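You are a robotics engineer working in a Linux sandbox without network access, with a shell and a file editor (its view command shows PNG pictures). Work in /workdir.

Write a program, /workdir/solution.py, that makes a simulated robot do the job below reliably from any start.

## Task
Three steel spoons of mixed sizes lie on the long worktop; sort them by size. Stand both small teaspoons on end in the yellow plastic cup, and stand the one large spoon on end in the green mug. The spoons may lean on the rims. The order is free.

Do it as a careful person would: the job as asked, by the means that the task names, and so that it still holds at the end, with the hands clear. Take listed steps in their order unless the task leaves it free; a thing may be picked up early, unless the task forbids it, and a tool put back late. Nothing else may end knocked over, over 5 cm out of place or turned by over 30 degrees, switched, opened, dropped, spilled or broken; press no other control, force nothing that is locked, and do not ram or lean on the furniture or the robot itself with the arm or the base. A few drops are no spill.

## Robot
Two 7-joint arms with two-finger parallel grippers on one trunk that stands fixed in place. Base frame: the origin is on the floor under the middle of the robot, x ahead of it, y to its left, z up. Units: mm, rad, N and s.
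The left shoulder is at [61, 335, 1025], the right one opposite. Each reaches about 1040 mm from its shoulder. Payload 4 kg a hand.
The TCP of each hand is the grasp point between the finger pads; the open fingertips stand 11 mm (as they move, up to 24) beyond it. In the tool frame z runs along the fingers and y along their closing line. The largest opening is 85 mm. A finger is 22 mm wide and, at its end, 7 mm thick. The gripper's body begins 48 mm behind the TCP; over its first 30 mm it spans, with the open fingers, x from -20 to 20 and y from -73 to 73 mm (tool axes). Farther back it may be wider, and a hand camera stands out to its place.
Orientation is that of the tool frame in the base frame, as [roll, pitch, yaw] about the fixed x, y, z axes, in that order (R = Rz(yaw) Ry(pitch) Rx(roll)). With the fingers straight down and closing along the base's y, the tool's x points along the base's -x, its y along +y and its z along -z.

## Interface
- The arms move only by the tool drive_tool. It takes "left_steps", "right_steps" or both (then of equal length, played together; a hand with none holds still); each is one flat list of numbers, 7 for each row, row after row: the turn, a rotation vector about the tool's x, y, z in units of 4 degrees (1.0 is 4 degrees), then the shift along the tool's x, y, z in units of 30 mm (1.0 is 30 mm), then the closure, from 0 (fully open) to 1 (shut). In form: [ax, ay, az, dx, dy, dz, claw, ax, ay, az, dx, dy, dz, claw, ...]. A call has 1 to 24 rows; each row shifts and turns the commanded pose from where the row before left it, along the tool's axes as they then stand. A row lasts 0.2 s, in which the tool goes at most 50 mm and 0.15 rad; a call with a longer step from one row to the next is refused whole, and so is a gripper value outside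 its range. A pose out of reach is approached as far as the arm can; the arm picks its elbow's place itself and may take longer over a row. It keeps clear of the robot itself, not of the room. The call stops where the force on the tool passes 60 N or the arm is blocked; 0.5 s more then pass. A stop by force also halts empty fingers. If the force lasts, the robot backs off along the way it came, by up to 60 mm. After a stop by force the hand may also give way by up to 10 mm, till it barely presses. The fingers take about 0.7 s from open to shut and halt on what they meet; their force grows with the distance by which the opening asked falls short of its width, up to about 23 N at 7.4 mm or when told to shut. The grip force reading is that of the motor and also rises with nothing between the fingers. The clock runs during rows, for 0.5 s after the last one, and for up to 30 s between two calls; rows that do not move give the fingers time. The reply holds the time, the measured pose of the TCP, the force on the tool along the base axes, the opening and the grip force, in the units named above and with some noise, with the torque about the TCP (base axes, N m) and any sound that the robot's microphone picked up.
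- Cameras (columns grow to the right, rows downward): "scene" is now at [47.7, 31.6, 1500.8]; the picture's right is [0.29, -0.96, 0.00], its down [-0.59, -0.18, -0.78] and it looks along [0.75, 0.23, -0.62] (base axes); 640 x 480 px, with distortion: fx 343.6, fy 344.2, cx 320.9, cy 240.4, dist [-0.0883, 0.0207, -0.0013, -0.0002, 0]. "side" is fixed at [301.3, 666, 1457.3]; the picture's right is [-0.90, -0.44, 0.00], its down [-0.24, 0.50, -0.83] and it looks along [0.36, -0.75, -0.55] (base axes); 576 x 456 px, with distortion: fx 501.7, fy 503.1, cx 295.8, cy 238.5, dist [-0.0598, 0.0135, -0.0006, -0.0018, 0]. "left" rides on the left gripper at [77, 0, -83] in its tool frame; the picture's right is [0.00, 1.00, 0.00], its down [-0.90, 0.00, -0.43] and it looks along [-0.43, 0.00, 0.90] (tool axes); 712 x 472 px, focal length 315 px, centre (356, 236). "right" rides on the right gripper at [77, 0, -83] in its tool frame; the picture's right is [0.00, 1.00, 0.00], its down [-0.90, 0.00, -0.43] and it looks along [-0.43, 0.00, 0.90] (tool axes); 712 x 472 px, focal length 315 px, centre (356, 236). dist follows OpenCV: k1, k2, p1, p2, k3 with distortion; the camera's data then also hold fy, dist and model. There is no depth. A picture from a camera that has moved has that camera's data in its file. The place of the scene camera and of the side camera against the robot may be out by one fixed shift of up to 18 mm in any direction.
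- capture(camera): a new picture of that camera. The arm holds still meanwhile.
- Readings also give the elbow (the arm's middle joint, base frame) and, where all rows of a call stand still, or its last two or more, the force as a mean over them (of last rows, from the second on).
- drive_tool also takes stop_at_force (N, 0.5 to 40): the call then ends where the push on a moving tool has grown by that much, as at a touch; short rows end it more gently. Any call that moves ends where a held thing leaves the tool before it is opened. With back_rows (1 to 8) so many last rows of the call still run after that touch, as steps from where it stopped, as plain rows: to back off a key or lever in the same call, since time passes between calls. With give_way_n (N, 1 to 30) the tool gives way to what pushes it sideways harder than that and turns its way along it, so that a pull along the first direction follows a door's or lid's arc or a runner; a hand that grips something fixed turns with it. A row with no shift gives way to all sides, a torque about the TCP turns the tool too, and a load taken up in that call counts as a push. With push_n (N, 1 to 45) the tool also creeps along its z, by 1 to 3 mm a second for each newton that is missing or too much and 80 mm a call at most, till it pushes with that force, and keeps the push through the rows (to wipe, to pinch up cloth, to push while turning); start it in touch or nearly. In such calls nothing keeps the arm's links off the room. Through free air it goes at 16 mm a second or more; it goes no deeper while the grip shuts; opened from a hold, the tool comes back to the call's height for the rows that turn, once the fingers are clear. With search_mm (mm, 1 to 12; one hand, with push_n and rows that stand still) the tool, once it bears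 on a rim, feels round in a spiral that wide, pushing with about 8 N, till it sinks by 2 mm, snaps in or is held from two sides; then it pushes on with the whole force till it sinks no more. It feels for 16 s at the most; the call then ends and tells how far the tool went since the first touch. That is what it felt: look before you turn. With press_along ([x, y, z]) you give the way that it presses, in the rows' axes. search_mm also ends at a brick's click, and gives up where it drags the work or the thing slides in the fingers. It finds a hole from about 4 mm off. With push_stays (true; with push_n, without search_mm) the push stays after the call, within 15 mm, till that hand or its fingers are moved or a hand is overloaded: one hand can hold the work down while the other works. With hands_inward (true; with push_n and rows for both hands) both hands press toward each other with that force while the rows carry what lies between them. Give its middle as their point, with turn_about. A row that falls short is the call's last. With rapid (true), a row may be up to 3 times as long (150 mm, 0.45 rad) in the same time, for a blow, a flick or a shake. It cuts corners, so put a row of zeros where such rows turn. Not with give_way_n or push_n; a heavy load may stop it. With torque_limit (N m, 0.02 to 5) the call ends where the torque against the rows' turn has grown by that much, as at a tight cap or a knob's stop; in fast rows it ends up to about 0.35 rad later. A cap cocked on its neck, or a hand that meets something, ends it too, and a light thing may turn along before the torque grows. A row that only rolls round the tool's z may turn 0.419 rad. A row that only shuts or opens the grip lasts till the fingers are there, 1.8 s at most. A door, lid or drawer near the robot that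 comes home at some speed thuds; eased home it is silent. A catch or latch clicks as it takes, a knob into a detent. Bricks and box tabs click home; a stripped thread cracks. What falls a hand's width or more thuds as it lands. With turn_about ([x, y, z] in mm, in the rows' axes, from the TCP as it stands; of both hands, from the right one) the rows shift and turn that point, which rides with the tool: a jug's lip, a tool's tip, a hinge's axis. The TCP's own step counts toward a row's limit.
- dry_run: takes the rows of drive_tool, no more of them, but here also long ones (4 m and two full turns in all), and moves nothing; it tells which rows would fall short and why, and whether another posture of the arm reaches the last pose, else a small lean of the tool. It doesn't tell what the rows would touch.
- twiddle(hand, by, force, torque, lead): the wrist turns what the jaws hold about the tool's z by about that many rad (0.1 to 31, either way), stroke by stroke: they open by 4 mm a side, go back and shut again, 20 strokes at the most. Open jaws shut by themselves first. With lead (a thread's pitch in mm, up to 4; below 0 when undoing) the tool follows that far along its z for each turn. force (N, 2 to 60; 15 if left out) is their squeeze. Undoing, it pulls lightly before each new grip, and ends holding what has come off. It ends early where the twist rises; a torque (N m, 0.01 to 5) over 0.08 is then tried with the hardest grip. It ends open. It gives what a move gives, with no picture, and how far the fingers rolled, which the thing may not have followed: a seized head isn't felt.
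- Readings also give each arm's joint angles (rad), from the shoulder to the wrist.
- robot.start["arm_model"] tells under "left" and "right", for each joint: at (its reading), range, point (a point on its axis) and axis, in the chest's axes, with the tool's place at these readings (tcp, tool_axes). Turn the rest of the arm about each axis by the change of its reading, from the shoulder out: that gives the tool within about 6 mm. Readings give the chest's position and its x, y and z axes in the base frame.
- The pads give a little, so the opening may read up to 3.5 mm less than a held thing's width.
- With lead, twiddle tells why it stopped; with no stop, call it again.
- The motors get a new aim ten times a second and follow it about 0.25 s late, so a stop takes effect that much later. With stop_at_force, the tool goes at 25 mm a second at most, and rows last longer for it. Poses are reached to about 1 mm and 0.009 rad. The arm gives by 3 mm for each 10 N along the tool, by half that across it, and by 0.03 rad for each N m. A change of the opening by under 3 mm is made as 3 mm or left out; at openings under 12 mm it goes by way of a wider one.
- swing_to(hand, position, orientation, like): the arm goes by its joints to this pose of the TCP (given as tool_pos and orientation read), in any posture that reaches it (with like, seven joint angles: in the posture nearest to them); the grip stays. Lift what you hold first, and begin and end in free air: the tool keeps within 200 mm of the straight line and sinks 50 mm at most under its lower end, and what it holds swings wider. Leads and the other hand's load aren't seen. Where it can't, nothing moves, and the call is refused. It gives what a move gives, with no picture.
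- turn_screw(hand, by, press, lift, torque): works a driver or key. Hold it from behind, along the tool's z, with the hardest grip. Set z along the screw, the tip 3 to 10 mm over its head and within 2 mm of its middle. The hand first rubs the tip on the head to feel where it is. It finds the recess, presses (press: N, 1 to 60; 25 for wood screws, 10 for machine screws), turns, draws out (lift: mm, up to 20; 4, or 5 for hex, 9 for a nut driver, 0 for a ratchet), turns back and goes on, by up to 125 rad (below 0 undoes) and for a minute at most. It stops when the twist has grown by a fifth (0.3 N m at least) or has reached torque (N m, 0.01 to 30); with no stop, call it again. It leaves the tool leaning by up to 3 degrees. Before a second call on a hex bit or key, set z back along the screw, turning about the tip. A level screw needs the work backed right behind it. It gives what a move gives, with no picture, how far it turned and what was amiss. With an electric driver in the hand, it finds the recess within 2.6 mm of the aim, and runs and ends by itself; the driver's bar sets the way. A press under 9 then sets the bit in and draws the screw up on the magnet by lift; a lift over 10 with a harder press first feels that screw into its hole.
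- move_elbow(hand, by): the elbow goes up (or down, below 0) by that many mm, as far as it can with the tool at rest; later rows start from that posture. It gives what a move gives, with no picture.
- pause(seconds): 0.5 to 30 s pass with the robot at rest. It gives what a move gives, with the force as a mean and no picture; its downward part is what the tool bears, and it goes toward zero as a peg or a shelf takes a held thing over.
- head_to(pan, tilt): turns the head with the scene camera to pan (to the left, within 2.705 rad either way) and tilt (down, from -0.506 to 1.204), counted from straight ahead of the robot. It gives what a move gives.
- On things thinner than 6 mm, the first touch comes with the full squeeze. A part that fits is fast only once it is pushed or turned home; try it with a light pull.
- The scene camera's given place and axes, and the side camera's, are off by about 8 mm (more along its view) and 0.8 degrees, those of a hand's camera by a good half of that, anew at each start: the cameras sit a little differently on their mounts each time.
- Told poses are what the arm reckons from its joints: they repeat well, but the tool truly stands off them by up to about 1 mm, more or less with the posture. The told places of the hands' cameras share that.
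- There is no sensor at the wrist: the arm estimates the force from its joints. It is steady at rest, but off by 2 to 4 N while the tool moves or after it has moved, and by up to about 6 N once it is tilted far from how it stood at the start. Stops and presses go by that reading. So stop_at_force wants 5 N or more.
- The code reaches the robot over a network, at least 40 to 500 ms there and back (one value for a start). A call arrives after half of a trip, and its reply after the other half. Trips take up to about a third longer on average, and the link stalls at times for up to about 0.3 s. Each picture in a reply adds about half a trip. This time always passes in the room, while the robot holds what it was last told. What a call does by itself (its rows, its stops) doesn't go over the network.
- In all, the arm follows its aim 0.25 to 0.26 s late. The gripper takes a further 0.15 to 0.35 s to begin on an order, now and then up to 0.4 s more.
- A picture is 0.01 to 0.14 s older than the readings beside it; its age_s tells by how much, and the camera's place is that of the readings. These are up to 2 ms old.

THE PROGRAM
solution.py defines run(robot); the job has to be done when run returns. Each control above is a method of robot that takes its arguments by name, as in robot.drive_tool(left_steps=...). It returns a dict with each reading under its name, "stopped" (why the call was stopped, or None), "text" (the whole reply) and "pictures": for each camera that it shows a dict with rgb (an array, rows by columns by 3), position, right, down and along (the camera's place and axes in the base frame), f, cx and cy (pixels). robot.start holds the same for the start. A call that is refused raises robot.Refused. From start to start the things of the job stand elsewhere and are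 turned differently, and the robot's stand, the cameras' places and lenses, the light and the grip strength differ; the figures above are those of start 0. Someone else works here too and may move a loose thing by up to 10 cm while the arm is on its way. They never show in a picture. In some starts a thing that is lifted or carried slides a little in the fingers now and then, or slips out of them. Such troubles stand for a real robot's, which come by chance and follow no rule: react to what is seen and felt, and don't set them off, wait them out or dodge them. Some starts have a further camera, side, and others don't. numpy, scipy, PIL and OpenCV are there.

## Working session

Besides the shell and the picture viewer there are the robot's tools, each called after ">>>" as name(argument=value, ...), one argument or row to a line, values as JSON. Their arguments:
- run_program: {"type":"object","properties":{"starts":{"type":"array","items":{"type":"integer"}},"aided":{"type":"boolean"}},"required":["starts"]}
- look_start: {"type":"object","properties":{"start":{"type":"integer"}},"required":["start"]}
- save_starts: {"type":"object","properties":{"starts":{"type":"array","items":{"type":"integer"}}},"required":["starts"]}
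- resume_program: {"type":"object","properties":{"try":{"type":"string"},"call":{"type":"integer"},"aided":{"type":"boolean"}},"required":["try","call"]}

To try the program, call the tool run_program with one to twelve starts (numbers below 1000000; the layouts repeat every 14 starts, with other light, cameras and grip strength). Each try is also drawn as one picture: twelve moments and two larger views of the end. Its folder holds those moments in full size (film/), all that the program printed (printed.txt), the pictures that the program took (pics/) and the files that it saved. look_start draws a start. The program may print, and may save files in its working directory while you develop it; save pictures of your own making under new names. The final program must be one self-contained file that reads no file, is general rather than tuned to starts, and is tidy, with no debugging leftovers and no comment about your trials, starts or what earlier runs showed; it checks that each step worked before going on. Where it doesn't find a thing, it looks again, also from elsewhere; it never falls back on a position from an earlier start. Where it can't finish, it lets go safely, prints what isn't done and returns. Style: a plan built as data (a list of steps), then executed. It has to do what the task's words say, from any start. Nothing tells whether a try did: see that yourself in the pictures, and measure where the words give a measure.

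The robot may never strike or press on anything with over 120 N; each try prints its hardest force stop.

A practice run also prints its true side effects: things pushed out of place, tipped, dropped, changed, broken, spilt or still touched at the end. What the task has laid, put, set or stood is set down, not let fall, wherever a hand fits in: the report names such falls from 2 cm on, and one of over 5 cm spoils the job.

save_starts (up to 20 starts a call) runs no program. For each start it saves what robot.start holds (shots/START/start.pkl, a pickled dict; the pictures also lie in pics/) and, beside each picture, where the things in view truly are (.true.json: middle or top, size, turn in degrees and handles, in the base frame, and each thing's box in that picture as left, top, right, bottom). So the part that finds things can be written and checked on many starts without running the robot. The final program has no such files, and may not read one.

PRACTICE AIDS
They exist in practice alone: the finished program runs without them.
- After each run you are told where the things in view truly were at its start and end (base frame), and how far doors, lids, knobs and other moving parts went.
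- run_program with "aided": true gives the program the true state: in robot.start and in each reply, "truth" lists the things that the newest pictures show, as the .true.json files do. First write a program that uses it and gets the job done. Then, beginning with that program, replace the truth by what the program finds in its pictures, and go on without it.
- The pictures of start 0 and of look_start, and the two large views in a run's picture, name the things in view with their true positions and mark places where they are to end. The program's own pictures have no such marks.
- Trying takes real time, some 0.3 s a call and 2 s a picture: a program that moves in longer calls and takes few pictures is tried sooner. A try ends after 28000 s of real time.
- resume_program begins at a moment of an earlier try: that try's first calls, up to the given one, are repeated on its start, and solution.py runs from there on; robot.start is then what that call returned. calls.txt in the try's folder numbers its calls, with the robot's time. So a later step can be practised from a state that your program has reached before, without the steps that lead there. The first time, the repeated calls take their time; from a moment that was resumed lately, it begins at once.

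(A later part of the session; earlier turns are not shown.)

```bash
                      if rank < (count if spoon.score > PLAIN_SPOON else count - len(holds))]
            del holds[count - len(spoons):]
            self.lying += spoons
            complete &= sum(spoon.score > SURE_SPOON for spoon in spoons) + len(holds) == count
        return complete

    def stand(self, kind, count):
        """Work on till that many spoons of this kind stand in their vessel, or no way is left."""
        for _ in range(ATTEMPTS):
            if len(self.vessels[kind].holds) >= count:
                return
            grip, ready = self.planner.handling(kind)
            if grip is None:
                return
            print("PLAN", kind, grip.arm.hand, grip.spoon.at(0.5).round(), ready, np.degrees(np.arcsin(grip.hold[:2, 2])).round())  # DEBUG
            errand, pose = Errand(self, grip), grip.pose
            try:
                execute(errand, STANDING if ready else SHIFTING)
            except Trouble as trouble:
                print(f"Trying again with a {kind}: {trouble}.")
                if not isinstance(trouble, Mishap):
                    self.planner.barred.append((grip.arm, pose))
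                errand.abandon()
                self.survey()

    def report(self):
        for kind, count in COUNT.items():
            vessel = self.vessels[kind]
            outcome = "Done" if len(vessel.holds) == count else "Not done"
            print(f"{outcome}: {len(vessel.holds)} of {count} {kind}(s) in the {vessel.name}.")


def run(robot):
    job = Job(robot)
    try:
        execute(job, PLAN)
    except Trouble as trouble:
        print(f"Giving up: {trouble}.")
        with contextlib.suppress(Trouble):
            job.park()
    job.report()
E
sed -i 's/^import itertools/import contextlib\nimport itertools/' src/a_geometry.py
sed -i 's/^PLAIN_SPOON = 0.55/# Scores from which a lying spoon, or a new handle in a vessel, counts as seen.\nFAINT_SPOON, SURE_SPOON, PLAIN_SPOON, NEW_HANDLE = 0.55, 0.66, 0.72, 0.4/; s/spoon.score > PLAIN_SPOON and max/spoon.score > FAINT_SPOON and max/' src/c_things.py
cat > dev/t8.py <<'E'
from common import *
import itertools,io,contextlib,os
S=load(); cal=pickle.load(open('/tmp/cal.pkl','rb'))
class R: pass
def setup(i):
    r=R(); r.start=pickle.load(open(f'shots/{i}/start.pkl','rb'))
    job=S.Job(r)
    views,mounts,truth=survey(S,i); z,m=cal[i]; mounts.update(m)
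    job.worktop=S.Worktop(views,z); job.planner=S.Planner(job.arms,job.worktop,job.vessels,job.lying)
    for v in job.vessels.values():
        with contextlib.redirect_stdout(io.StringIO()): v.locate(views,z)
        if v.handle_reach: v.find_handle(views)
    for t in truth:
        if 'spoon' in t['name']:
            k='teaspoon' if t['size'][0]<150 else 'large spoon'
            job.lying.append(S.Spoon(k,S.rigid([*t['centre'][:2],z],S.UP*np.radians(t['yaw']))@S.rigid((-S.LENGTH[k]/2,0,0))))
    return job
def px(p): return tuple(np.int32([(500-p[1])*.45,(1080-p[0])*.45]).tolist())
def chart(job):
    w=job.worktop; g=S.plane_grid((580,-640),(1080,500),1/.45,w.height); im=np.uint8(np.dstack([(w.margin(g)>0)*80+150]*3))[::-1,::-1].copy()
    for v in job.vessels.values(): cv2.circle(im,px(v.foot),int(v.top_radius*.45),(0,160,0) if v.handle_reach else (0,200,220),-1)
    return im
def line(im,sp,col):
    cv2.line(im,px(sp.at(0.)),px(sp.at(1.)),col,1,cv2.LINE_AA); cv2.circle(im,px(sp.at(.9)),2,col,-1)
if __name__=='__main__':
  ims=[]
  for i in range(14):
    job=setup(i); o=f'{i}'; im=chart(job)
    for kind in ('teaspoon','teaspoon','large spoon'):
        for _ in range(3):
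            t=time.time()
            g,ready=job.planner.handling(kind)
            if g is None: o+=' NOGRIP'; break
            o+=f' | {kind[:3]} {g.arm.hand[0]} {np.degrees(np.arcsin(g.hold[:2,2])).round().astype(int)} {time.time()-t:.0f}s'
            way=next((job.planner.deliveries if ready else job.planner.shifts)(g))
            for k,p in enumerate(way.low+way.high):
                sp=S.Spoon(kind,p@g.held.pose); h=min(1,(sp.at(.5)[2]-790)/110)
                if k%2==0 or k>len(way.low)-2: line(im,sp,(int(255*(1-h)),0 if ready else 170,int(255*h)))
            line(im,g.spoon,(0,0,0)); o+=f' n{len(way.low)}'
            if not ready: o+=' shift'; g.spoon.pose=way.laid.pose
            else: job.lying[:]=[s for s in job.lying if s is not g.spoon]; job.vessels[kind].holds.append(way.azimuth); break
    print(o); ims.append(im)
  mont(ims,3,'v/a.png',1.0)
E
python3 dev/t8.py
```

```text
0 | tea l [20  0] 1s n23 | tea l [0 0] 1s n4 shift | tea l [20  0] 0s n23 | lar r [-18   0] 0s n10 shift | lar r [20  0] 0s n22
1 | tea r [20  0] 1s n31 | tea l [0 0] 1s n8 shift | tea l [20  0] 0s n19 | lar r [-18   0] 0s n9 shift | lar r [20  0] 0s n21
2 | tea l [20  0] 0s n25 | tea r [20  0] 0s n24 | lar r [-18   8] 0s n3 shift | lar l [20  0] 0s n27
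3 | tea l [20  0] 1s n33 | tea r [20  0] 1s n24 | lar r [20  0] 0s n28
4 | tea l [20  0] 1s n27 | tea r [20  0] 1s n27 | lar l [0 0] 0s n3 shift | lar l [20  0] 0s n27
5 | tea r [20  0] 0s n23 | tea l [-9  0] 1s n8 shift | tea r [20  0] 0s n25 | lar r [20  0] 0s n25
6 | tea l [-9  0] 1s n11 shift | tea l [20  0] 1s n25 | tea r [-9  0] 0s n9 shift | tea r [20  0] 1s n29 | lar r [20  0] 1s n25
7 | tea l [20  0] 1s n26 | tea r [-18   0] 0s n8 shift | tea r [20  0] 1s n28 | lar r [20  0] 1s n28
8 | tea l [20  0] 1s n23 | tea r [0 0] 1s n8 shift | tea r [20  0] 1s n24 | lar r [0 0] 0s n5 shift | lar r [20  0] 0s n23
9 | tea r [20  0] 1s n24 | tea l [0 0] 1s n4 shift | tea l [20  0] 0s n23 | lar l [20  0] 0s n33
10 | tea l [20  0] 1s n24 | tea l [-9  0] 1s n11 shift | tea l [20  0] 0s n19 | lar l [0 8] 0s n4 shift | lar l [20  0] 0s n23
11 | tea r [10  0] 0s n19 | tea l [0 0] 1s n9 shift | tea l [20  0] 0s n19 | lar r [20  0] 0s n22
12 | tea l [0 0] 1s n8 shift | tea l [20  0] 0s n19 | tea r [0 0] 1s n9 shift | tea r [20  0] 0s n24 | lar l [20  0] 1s n39
13 | tea r [20  0] 1s n25 | tea l [0 0] 1s n5 shift | tea l [20  0] 1s n23 | lar l [-36   0] 0s n3 shift | lar r [20  0] 0s n24
```

View /workdir/v/a.png

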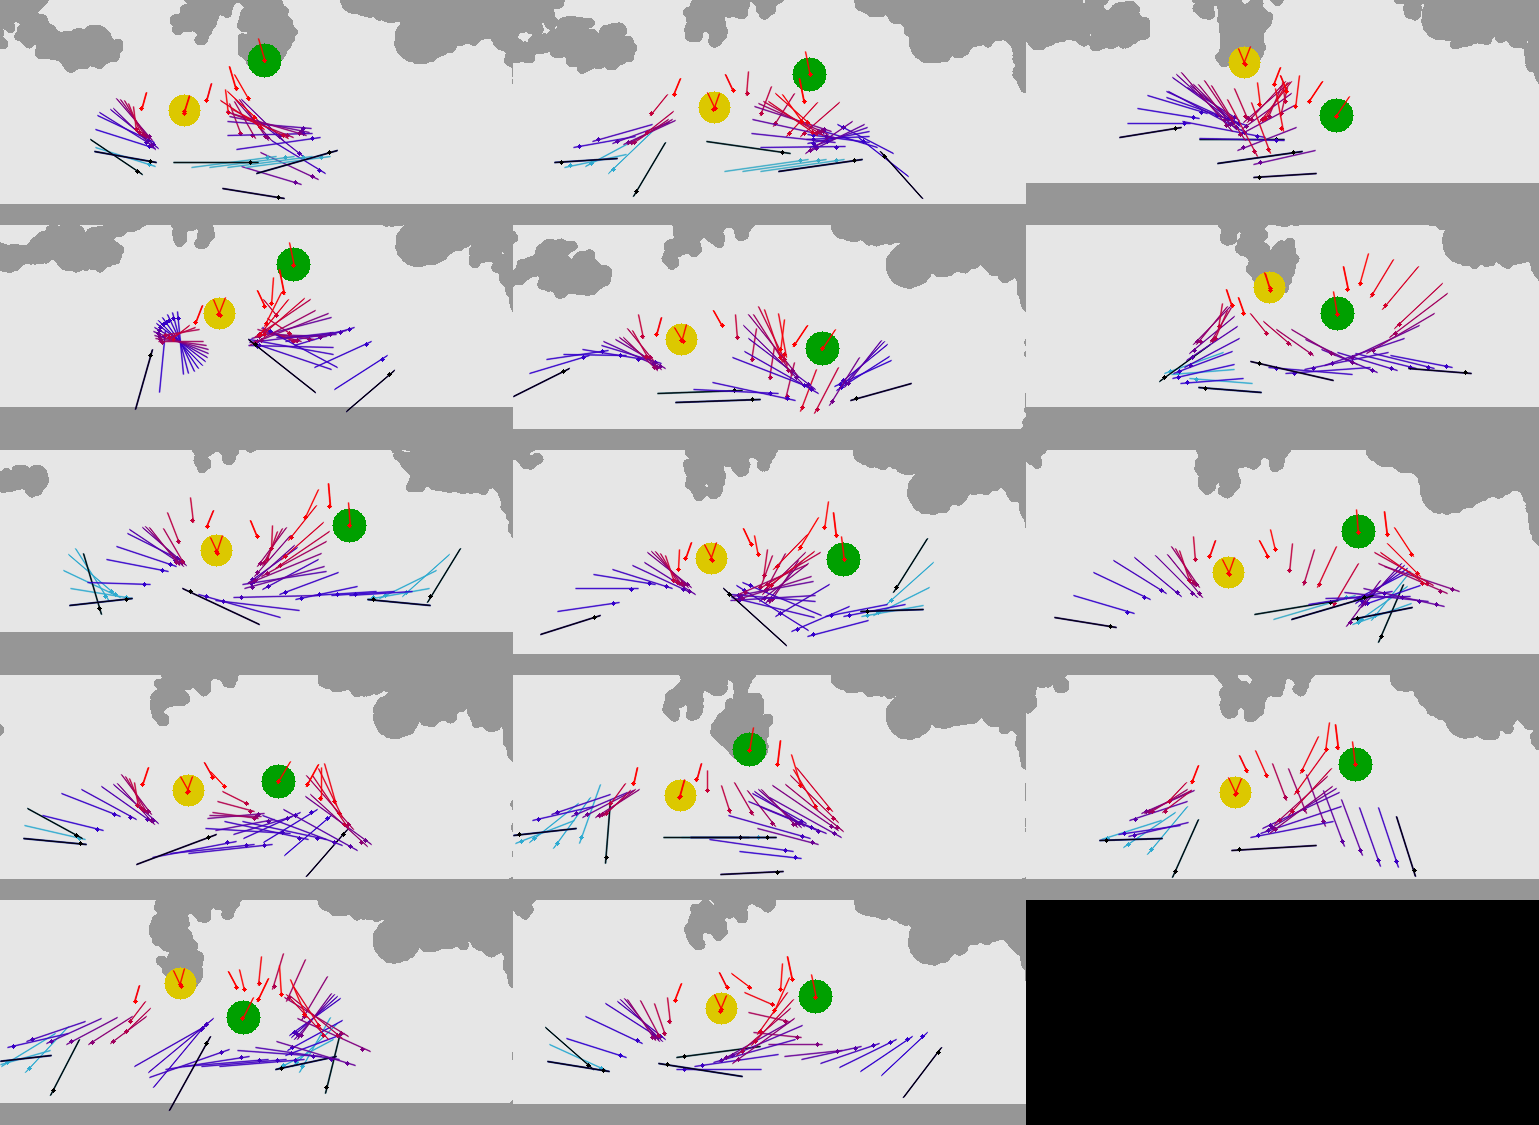

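```bash
cd /workdir && ls -la . src dev && wc -l src/*.py && cat dev/build.sh dev/wrap.py && cat src/a_geometry.py src/b_views.py
```

```text
.:
total 84
drwxr-xr-x  9 agent agent  4096 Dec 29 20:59 .
drwxr-xr-x 22 root  root   4096 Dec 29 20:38 ..
drwxr-xr-x  2 agent agent  4096 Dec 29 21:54 dev
drwxr-xr-x  2 agent agent  4096 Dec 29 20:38 pics
drwxr-xr-x 27 agent agent  4096 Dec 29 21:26 runs
drwxr-xr-x 22 agent agent  4096 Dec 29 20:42 shots
-rw-r--r--  1 agent agent 46091 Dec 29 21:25 solution.py
drwxr-xr-x  2 agent agent  4096 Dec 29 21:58 src
drwxr-xr-x  3 agent agent  4096 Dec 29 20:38 start0
drwxr-xr-x  2 agent agent  4096 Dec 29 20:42 v

dev:
total 116
drwxr-xr-x 2 agent agent 4096 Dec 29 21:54 .
drwxr-xr-x 9 agent agent 4096 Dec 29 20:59 ..
-rwxr-xr-x 1 agent agent  164 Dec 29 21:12 build.sh
-rw-r--r-- 1 agent agent  937 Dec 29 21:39 calls.py
-rw-r--r-- 1 agent agent  684 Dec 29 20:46 cam.py
-rw-r--r-- 1 agent agent 1443 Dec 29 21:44 common.py
-rw-r--r-- 1 agent agent 2254 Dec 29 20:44 explore1.py
-rw-r--r-- 1 agent agent 4602 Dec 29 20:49 explore2.py
-rw-r--r-- 1 agent agent 1357 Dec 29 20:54 explore3.py
-rw-r--r-- 1 agent agent 1353 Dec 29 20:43 kin.py
-rw-r--r-- 1 agent agent  630 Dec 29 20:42 mont.py
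-rw-r--r-- 1 agent agent  891 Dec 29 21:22 show.py
-rw-r--r-- 1 agent agent 1088 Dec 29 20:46 t1.py
-rw-r--r-- 1 agent agent  921 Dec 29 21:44 t10.py
-rw-r--r-- 1 agent agent 1185 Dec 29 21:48 t11.py
-rw-r--r-- 1 agent agent  911 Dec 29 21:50 t12.py
-rw-r--r-- 1 agent agent 1141 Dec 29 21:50 t13.py
-rw-r--r-- 1 agent agent  750 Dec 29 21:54 t14.py
-rw-r--r-- 1 agent agent  860 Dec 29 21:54 t15.py
-rw-r--r-- 1 agent agent 1207 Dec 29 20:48 t2.py
-rw-r--r-- 1 agent agent  545 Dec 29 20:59 t3.py
-rw-r--r-- 1 agent agent 1485 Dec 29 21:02 t4.py
-rw-r--r-- 1 agent agent 1044 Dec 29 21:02 t5.py
-rw-r--r-- 1 agent agent 1068 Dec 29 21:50 t6.py
-rw-r--r-- 1 agent agent  944 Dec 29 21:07 t7.py
-rw-r--r-- 1 agent agent 2363 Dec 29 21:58 t8.py
-rw-r--r-- 1 agent agent  544 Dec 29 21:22 t9.py
-rw-r--r-- 1 agent agent 1484 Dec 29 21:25 wrap.py

src:
total 80
drwxr-xr-x 2 agent agent  4096 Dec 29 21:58 .
drwxr-xr-x 9 agent agent  4096 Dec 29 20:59 ..
-rw-r--r-- 1 agent agent  3031 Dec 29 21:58 a_geometry.py
-rw-r--r-- 1 agent agent  9846 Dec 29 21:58 b_views.py
-rw-r--r-- 1 agent agent 14924 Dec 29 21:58 c_things.py
-rw-r--r-- 1 agent agent  6600 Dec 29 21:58 d_arm.py
-rw-r--r-- 1 agent agent 12657 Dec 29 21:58 e_planner.py
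-rw-r--r-- 1 agent agent 13060 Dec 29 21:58 f_job.py
   95 src/a_geometry.py
  196 src/b_views.py
  274 src/c_things.py
  145 src/d_arm.py
  248 src/e_planner.py
  291 src/f_job.py
 1249 total
#!/bin/bash
cd /workdir
cat src/*.py > solution.py
[ "$1" = final ] || cat dev/wrap.py >> solution.py
python3 -c "import ast;ast.parse(open('solution.py').read())"


_run = run
def run(robot):
    import pickle, sys, time, traceback
    np.set_printoptions(precision=1, suppress=True, linewidth=200)
    log = []
    class Spy:
        Refused = robot.Refused
        start = robot.start
        def __getattr__(self, name):
            def call(**kw):
                f = sys._getframe(1); stack = []; job = None
                while f:
                    if f.f_code.co_qualname.startswith('Job.'):
                        stack.append(f.f_code.co_name); job = f.f_locals.get('self', job)
                    f = f.f_back
                r = getattr(robot, name)(**kw)
                extra = {}
                if job is not None and name == 'capture':
                    extra = dict(mounts={k: v.copy() for k, v in job.mounts.items()}, height=job.worktop and job.worktop.height,
                                 held=job.held and (job.held.kind, job.held.pose.copy()), lying=[(s.kind, s.pose.copy()) for s in job.lying],
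                                 feet={k: v.foot for k, v in job.vessels.items()}, holds={k: list(v.holds) for k, v in job.vessels.items()},
                                 poses={h: a.pose for h, a in job.arms.items()}, widths={h: a.width for h, a in job.arms.items()})
                log.append(dict(name=name, kw=kw, reply=r, stack=stack, **extra))
                return r
            return call
    try:
        _run(Spy())
    finally:
        pickle.dump(log, open('log.pkl', 'wb'))
        print(' ' * 1500)
"""Stand two teaspoons in the yellow cup and the large spoon in the green mug."""
import contextlib
import itertools
from dataclasses import dataclass, field

import cv2
import numpy as np
from numpy import radians as rad
from scipy import ndimage
from scipy.optimize import least_squares
from scipy.spatial.distance import cdist
from scipy.spatial.transform import Rotation
from scipy.stats import siegelslopes

SIDE = {"left": 1, "right": -1}
OTHER = {"left": "right", "right": "left"}
UP = np.array([0.0, 0.0, 1.0])


class Trouble(Exception):
    """A step did not work."""


class Mishap(Trouble):
    """A step was undone by chance, so the same way may be tried again."""


# ---------------------------------------------------------------- geometry

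def unit(vector):
    return np.asarray(vector, float) / np.linalg.norm(vector)


def heading(angle):
    return np.array([np.cos(angle), np.sin(angle), 0.0])


def wrap(angle):
    return (angle + np.pi) % (2 * np.pi) - np.pi


def rigid(shift=(0, 0, 0), turn=(0, 0, 0)):
    """A 4x4 pose from a shift and a rotation vector."""
    pose = np.eye(4)
    pose[:3, :3] = cv2.Rodrigues(np.array(turn, float))[0]
    pose[:3, 3] = shift
    return pose


def apply(pose, points):
    return np.asarray(points, float) @ pose[:3, :3].T + pose[:3, 3]


def apply_all(poses, points):
    """The points as each of an array of poses places them."""
    poses = np.asarray(poses)
    return points @ poses[..., :3, :3].swapaxes(-1, -2) + poses[..., None, :3, 3]


def turn_between(start, end):
    """The rotation vector from one pose to another, in the axes of the first."""
    return Rotation.from_matrix(start[:3, :3].T @ end[:3, :3]).as_rotvec()


def tool_pose(position, azimuth, tilt):
    """Fingers tilted from straight down toward an azimuth, the camera on top."""
    return (rigid(position, UP * azimuth) @ rigid(turn=(0, -tilt, 0))
            @ rigid(turn=(np.pi, 0, 0)))


def shifted(pose, shift):
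    return rigid(shift) @ pose


def distance(start, end):
    return np.linalg.norm(end[:3, 3] - start[:3, 3])


def glide(start, end, step=20.0, turn=0.1, long_way=False):
    """Poses on a straight line; the fingers swing the short way and roll either way round."""
    target = start[:3, :3].T @ end[:3, 2]
    axis = np.cross(UP, target)
    swing = axis / (np.linalg.norm(axis) + 1e-12) * np.arccos(np.clip(target[2], -1, 1))
    roll = turn_between(start @ rigid(turn=swing), end)[2]
    if long_way:
        roll -= 2 * np.pi * np.sign(roll)
    shift = end[:3, 3] - start[:3, 3]
    count = int(max(np.linalg.norm(shift) / step, np.hypot(np.linalg.norm(swing), roll) / turn)) + 1
    return [shifted(start, shift * part) @ rigid(turn=swing * part) @ rigid(turn=UP * roll * part)
            for part in np.arange(1, count + 1) / count]


def through(poses, step=20.0, turn=0.1):
    """The poses on straight lines from the first of these through the others."""
    return [pose for start, end in zip(poses, poses[1:]) for pose in glide(start, end, step, turn)]


# ---------------------------------------------------------------- pictures

class View:
    """A picture of a hand's camera, with the pose that it was taken from."""

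    def __init__(self, hand, picture, mounts):
        self.hand, self.mounts = hand, mounts
        self.rgb = np.asarray(picture["rgb"], np.uint8)
        self.grey = cv2.cvtColor(self.rgb, cv2.COLOR_RGB2GRAY).astype(np.float32)
        self.colour = cv2.GaussianBlur(np.log(self.rgb.astype(np.float32) + 25), (0, 0), 0.6)
        self.lens = np.array([[picture["f"], 0, picture["cx"]],
                              [0, picture["f"], picture["cy"]], [0, 0, 1]])
        self.told = np.eye(4)
        self.told[:3] = np.column_stack(
            [picture[key] for key in ("right", "down", "along", "position")])
        self.open_sight = ~self.fingers()
        self.cues = None

    @property
    def pose(self):
        return self.told @ self.mounts[self.hand]

    def fingers(self):
        """The wide dark patches that reach in from the picture's lower edge."""
        smooth = cv2.GaussianBlur(self.grey, (0, 0), 1.5)
        dark = smooth < 0.5 * np.percentile(smooth, 70)
        dark[:int(0.55 * len(dark))] = False
        labels = ndimage.label(ndimage.binary_opening(dark, np.ones((9, 9))))[0]
        rooted = np.isin(labels, labels[-2][labels[-2] > 0])
        return ndimage.binary_dilation(rooted, iterations=6)

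    def read(self, worktop, vessels=()):
        """Work out the cues for spoons: edges and odd colour, each with where it counts."""
        sight = self.open_sight.copy()
        for vessel in vessels:
            sight &= ~vessel.silhouette(self, vessel.foot, spare=4)
        pixels = np.indices(sight.shape)[::-1].reshape(2, -1).T
        ground = self.on_plane(pixels, worktop.height)
        ahead = (ground - self.pose[:3, 3]) @ self.pose[:3, 2] > 0
        surface = sight & (ahead & (worktop.margin(ground) > 0)).reshape(sight.shape)
        self.cues = np.float32(np.dstack([
            edge_directions(self.colour, sight), sight, oddness(self.colour, surface), surface]))
        return self

    def change(self, earlier):
        """From 0 to 1: how much each pixel differs from an earlier view from the same pose."""
        return oddness(self.colour - earlier.colour, self.open_sight) ** 4

    def project(self, points):
        """Pixels of base-frame points; those behind the camera fall outside."""
        seen = apply(np.linalg.inv(self.pose), points) @ self.lens.T
        return np.where(seen[..., 2:] > 1, seen[..., :2] / np.maximum(seen[..., 2:], 1), -1e4)

    def weight(self, points):
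        """How much this view counts at a place: fully from nearby, little from afar."""
        return np.minimum(1, 400 / np.linalg.norm(points - self.told[:3, 3], axis=-1)) ** 4

    def on_plane(self, pixels, height):
        pose = self.pose
        rays = np.c_[pixels, np.ones(len(pixels))] @ (pose[:3, :3] @ np.linalg.inv(self.lens)).T
        return pose[:3, 3] + rays * ((height - pose[2, 3]) / rays[:, 2:])

    def sample(self, image, points):
        """An image's values where a two-dimensional array of points shows in it."""
        pixels = self.project(points).astype(np.float32)
        return cv2.remap(np.asarray(image, np.float32), pixels, None, cv2.INTER_LINEAR)


def edge_directions(colour, mask):
    """The doubled angle of the edge at each pixel, as a vector of length 1 at most."""
    across, down = (cv2.Scharr(colour, -1, *order) for order in ((1, 0), (0, 1)))
    xx, yy, xy = (cv2.GaussianBlur(part.mean(axis=2), (0, 0), 0.7)
                  for part in (across ** 2, down ** 2, across * down))
    floor = 1.5 * np.median((xx + yy)[mask]) + 1e-6
    return np.dstack([yy - xx, -2 * xy]) * (mask / (xx + yy + floor))[..., None]


def oddness(colour, surface):
    """From 0 to 1: how unlike the surface around it each pixel's colour is."""
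    if surface.mean() < 0.05:
        return np.zeros(surface.shape)
    filled = np.where(surface[..., None], colour, np.median(colour[surface], axis=0))
    small = cv2.resize(filled, None, fx=1 / 8, fy=1 / 8, interpolation=cv2.INTER_AREA)
    offset = colour - cv2.resize(ndimage.median_filter(small, (17, 17, 1)), colour.shape[1::-1])
    usual = sample = offset[surface][::7]
    for _ in range(4):
        weights = np.linalg.inv(np.cov(usual.T) + 1e-7 * np.eye(3))
        distance = (sample @ weights * sample).sum(axis=1)
        usual = sample[distance <= 1.3 * min(9, np.percentile(distance, 80))]
    odd = (offset @ weights * offset).sum(axis=2)
    return surface * odd / (odd + 5 * np.median(distance) + 1e-6)


def plane_grid(low, high, step, height):
    x, y = np.meshgrid(np.arange(low[0], high[0], step), np.arange(low[1], high[1], step),
                       indexing="ij")
    return np.dstack([x, y, np.full(x.shape, height)])


def matched_pixels(views):
    """For each pair of views, the features that they share on one plane."""
    sift, matcher = cv2.SIFT_create(1500, contrastThreshold=0.015), cv2.BFMatcher()
    found = [sift.detectAndCompute(view.grey.astype(np.uint8), view.open_sight.astype(np.uint8))
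             for view in views]
    for i, j in itertools.combinations(range(len(views)), 2):
        (spots_i, marks_i), (spots_j, marks_j) = found[i], found[j]
        if min(len(spots_i), len(spots_j)) < 30:
            continue
        pairs = np.array([(*spots_i[a.queryIdx].pt, *spots_j[a.trainIdx].pt)
                          for a, b in matcher.knnMatch(marks_i, marks_j, k=2)
                          if a.distance < 0.75 * b.distance])
        if len(pairs) < 30:
            continue
        kept = cv2.findHomography(pairs[:, :2], pairs[:, 2:], cv2.RANSAC, 1.5)[1].ravel() > 0
        if kept.sum() >= 25:
            yield views[i], views[j], pairs[kept][::max(1, kept.sum() // 40)]


def calibrate(views, mounts):
    """Correct the cameras' mounts till the views agree; returns the worktop's height."""
    matches = list(matched_pixels(views))
    if len(matches) < 3:
        raise Trouble("the worktop could not be measured")
    spread = np.tile([2.5, 2.5, 2.5, 0.006, 0.006, 0.006], 2)

    def misfit(values):
        for hand, error in zip(SIDE, (values[1:] * spread).reshape(2, 6)):
            mounts[hand] = rigid(error[:3], error[3:])
        gaps = [(a.on_plane(pairs[:, :2], values[0]) - b.on_plane(pairs[:, 2:], values[0]))[:, :2]
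                for a, b, pairs in matches]
        return np.r_[np.concatenate(gaps).ravel() / 2, values[1:]]

    guess = np.r_[views[0].told[2, 3] - 350, np.zeros(12)]
    best = least_squares(misfit, guess, loss="soft_l1", x_scale="jac").x
    misfit(best)
    return best[0]


class Worktop:
    """The worktop's height, its front edge, and where its surface was seen to be bare."""
    LOW, HIGH, STEP = np.array([300.0, -1000.0]), np.array([1300.0, 1000.0]), 2.0
    CLUTTER_HEIGHT = 170.0

    def __init__(self, views, height):
        self.height = height
        grid = plane_grid(self.LOW, self.HIGH, self.STEP, height)
        bare = self.textured(views, grid)
        self.span = np.percentile(grid[bare][:, 1], [0.1, 99.9]) + [10, -10]
        self.edge = self.front_edge(views, grid, bare)
        front = (self.depth(grid) < 60) & (self.span[0] < grid[..., 1]) & (grid[..., 1] < self.span[1])
        self.room = self.STEP * ndimage.distance_transform_edt(ndimage.binary_fill_holes(bare | front))

    @staticmethod
    def textured(views, grid):
        """The largest patch of the grid whose pattern looks the same from two places."""
        patterns = []
        for view in views:
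            flat = view.sample(cv2.GaussianBlur(view.grey, (0, 0), 0.7), grid)
            detail = cv2.GaussianBlur(flat, (0, 0), 0.6) - cv2.GaussianBlur(flat, (0, 0), 2)
            detail /= np.sqrt(cv2.GaussianBlur(detail ** 2, (0, 0), 2.5) + 0.3)
            patterns.append(detail * (view.sample(view.open_sight, grid) > 0.99))
        agreement = np.max([cv2.blur(a * b, (11, 11))
                            for a, b in itertools.combinations(patterns, 2)], axis=0)
        labels = ndimage.label(ndimage.binary_opening(agreement > 0.5, iterations=5))[0]
        return labels == 1 + np.argmax(np.bincount(labels.ravel())[1:])

    @staticmethod
    def front_edge(views, grid, bare):
        """Slope and offset of the line x(y) with the sharpest step near the bare patch's front."""
        steps = sum(np.abs(np.gradient(view.sample(view.grey, grid), axis=0))
                    * (view.sample(view.open_sight, grid) > 0.99) for view in views)
        near = np.abs(np.arange(len(bare))[:, None] - bare.argmax(axis=0)) < 15
        columns = np.flatnonzero(bare.any(axis=0))
        x, y, _ = grid[(steps * near).argmax(axis=0)[columns], columns].T
        return tuple(siegelslopes(x, y))

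    def depth(self, points):
        """How far behind the front edge each point lies."""
        return points[..., 0] - np.polyval(self.edge, points[..., 1])

    def clearing(self, points):
        """How far each point lies from the unknown things behind and beside the bare surface."""
        cells = np.moveaxis((points[..., :2] - self.LOW) / self.STEP, -1, 0).reshape(2, -1)
        return ndimage.map_coordinates(self.room, cells, order=1, mode="nearest").reshape(points.shape[:-1])

    def margin(self, points):
        """How far within the bare surface each point lies; below 0 outside it."""
        return np.minimum(self.depth(points) - 5, self.clearing(points) - 11)

    def gap(self, points):
        """Each point's distance from those unknown things, and from walls at either end."""
        over = np.maximum(points[..., 2] - self.height - self.CLUTTER_HEIGHT, 0)
        return np.min([np.hypot(self.clearing(points), over),
                       points[..., 1] - self.span[0], self.span[1] - points[..., 1]], axis=0)
```

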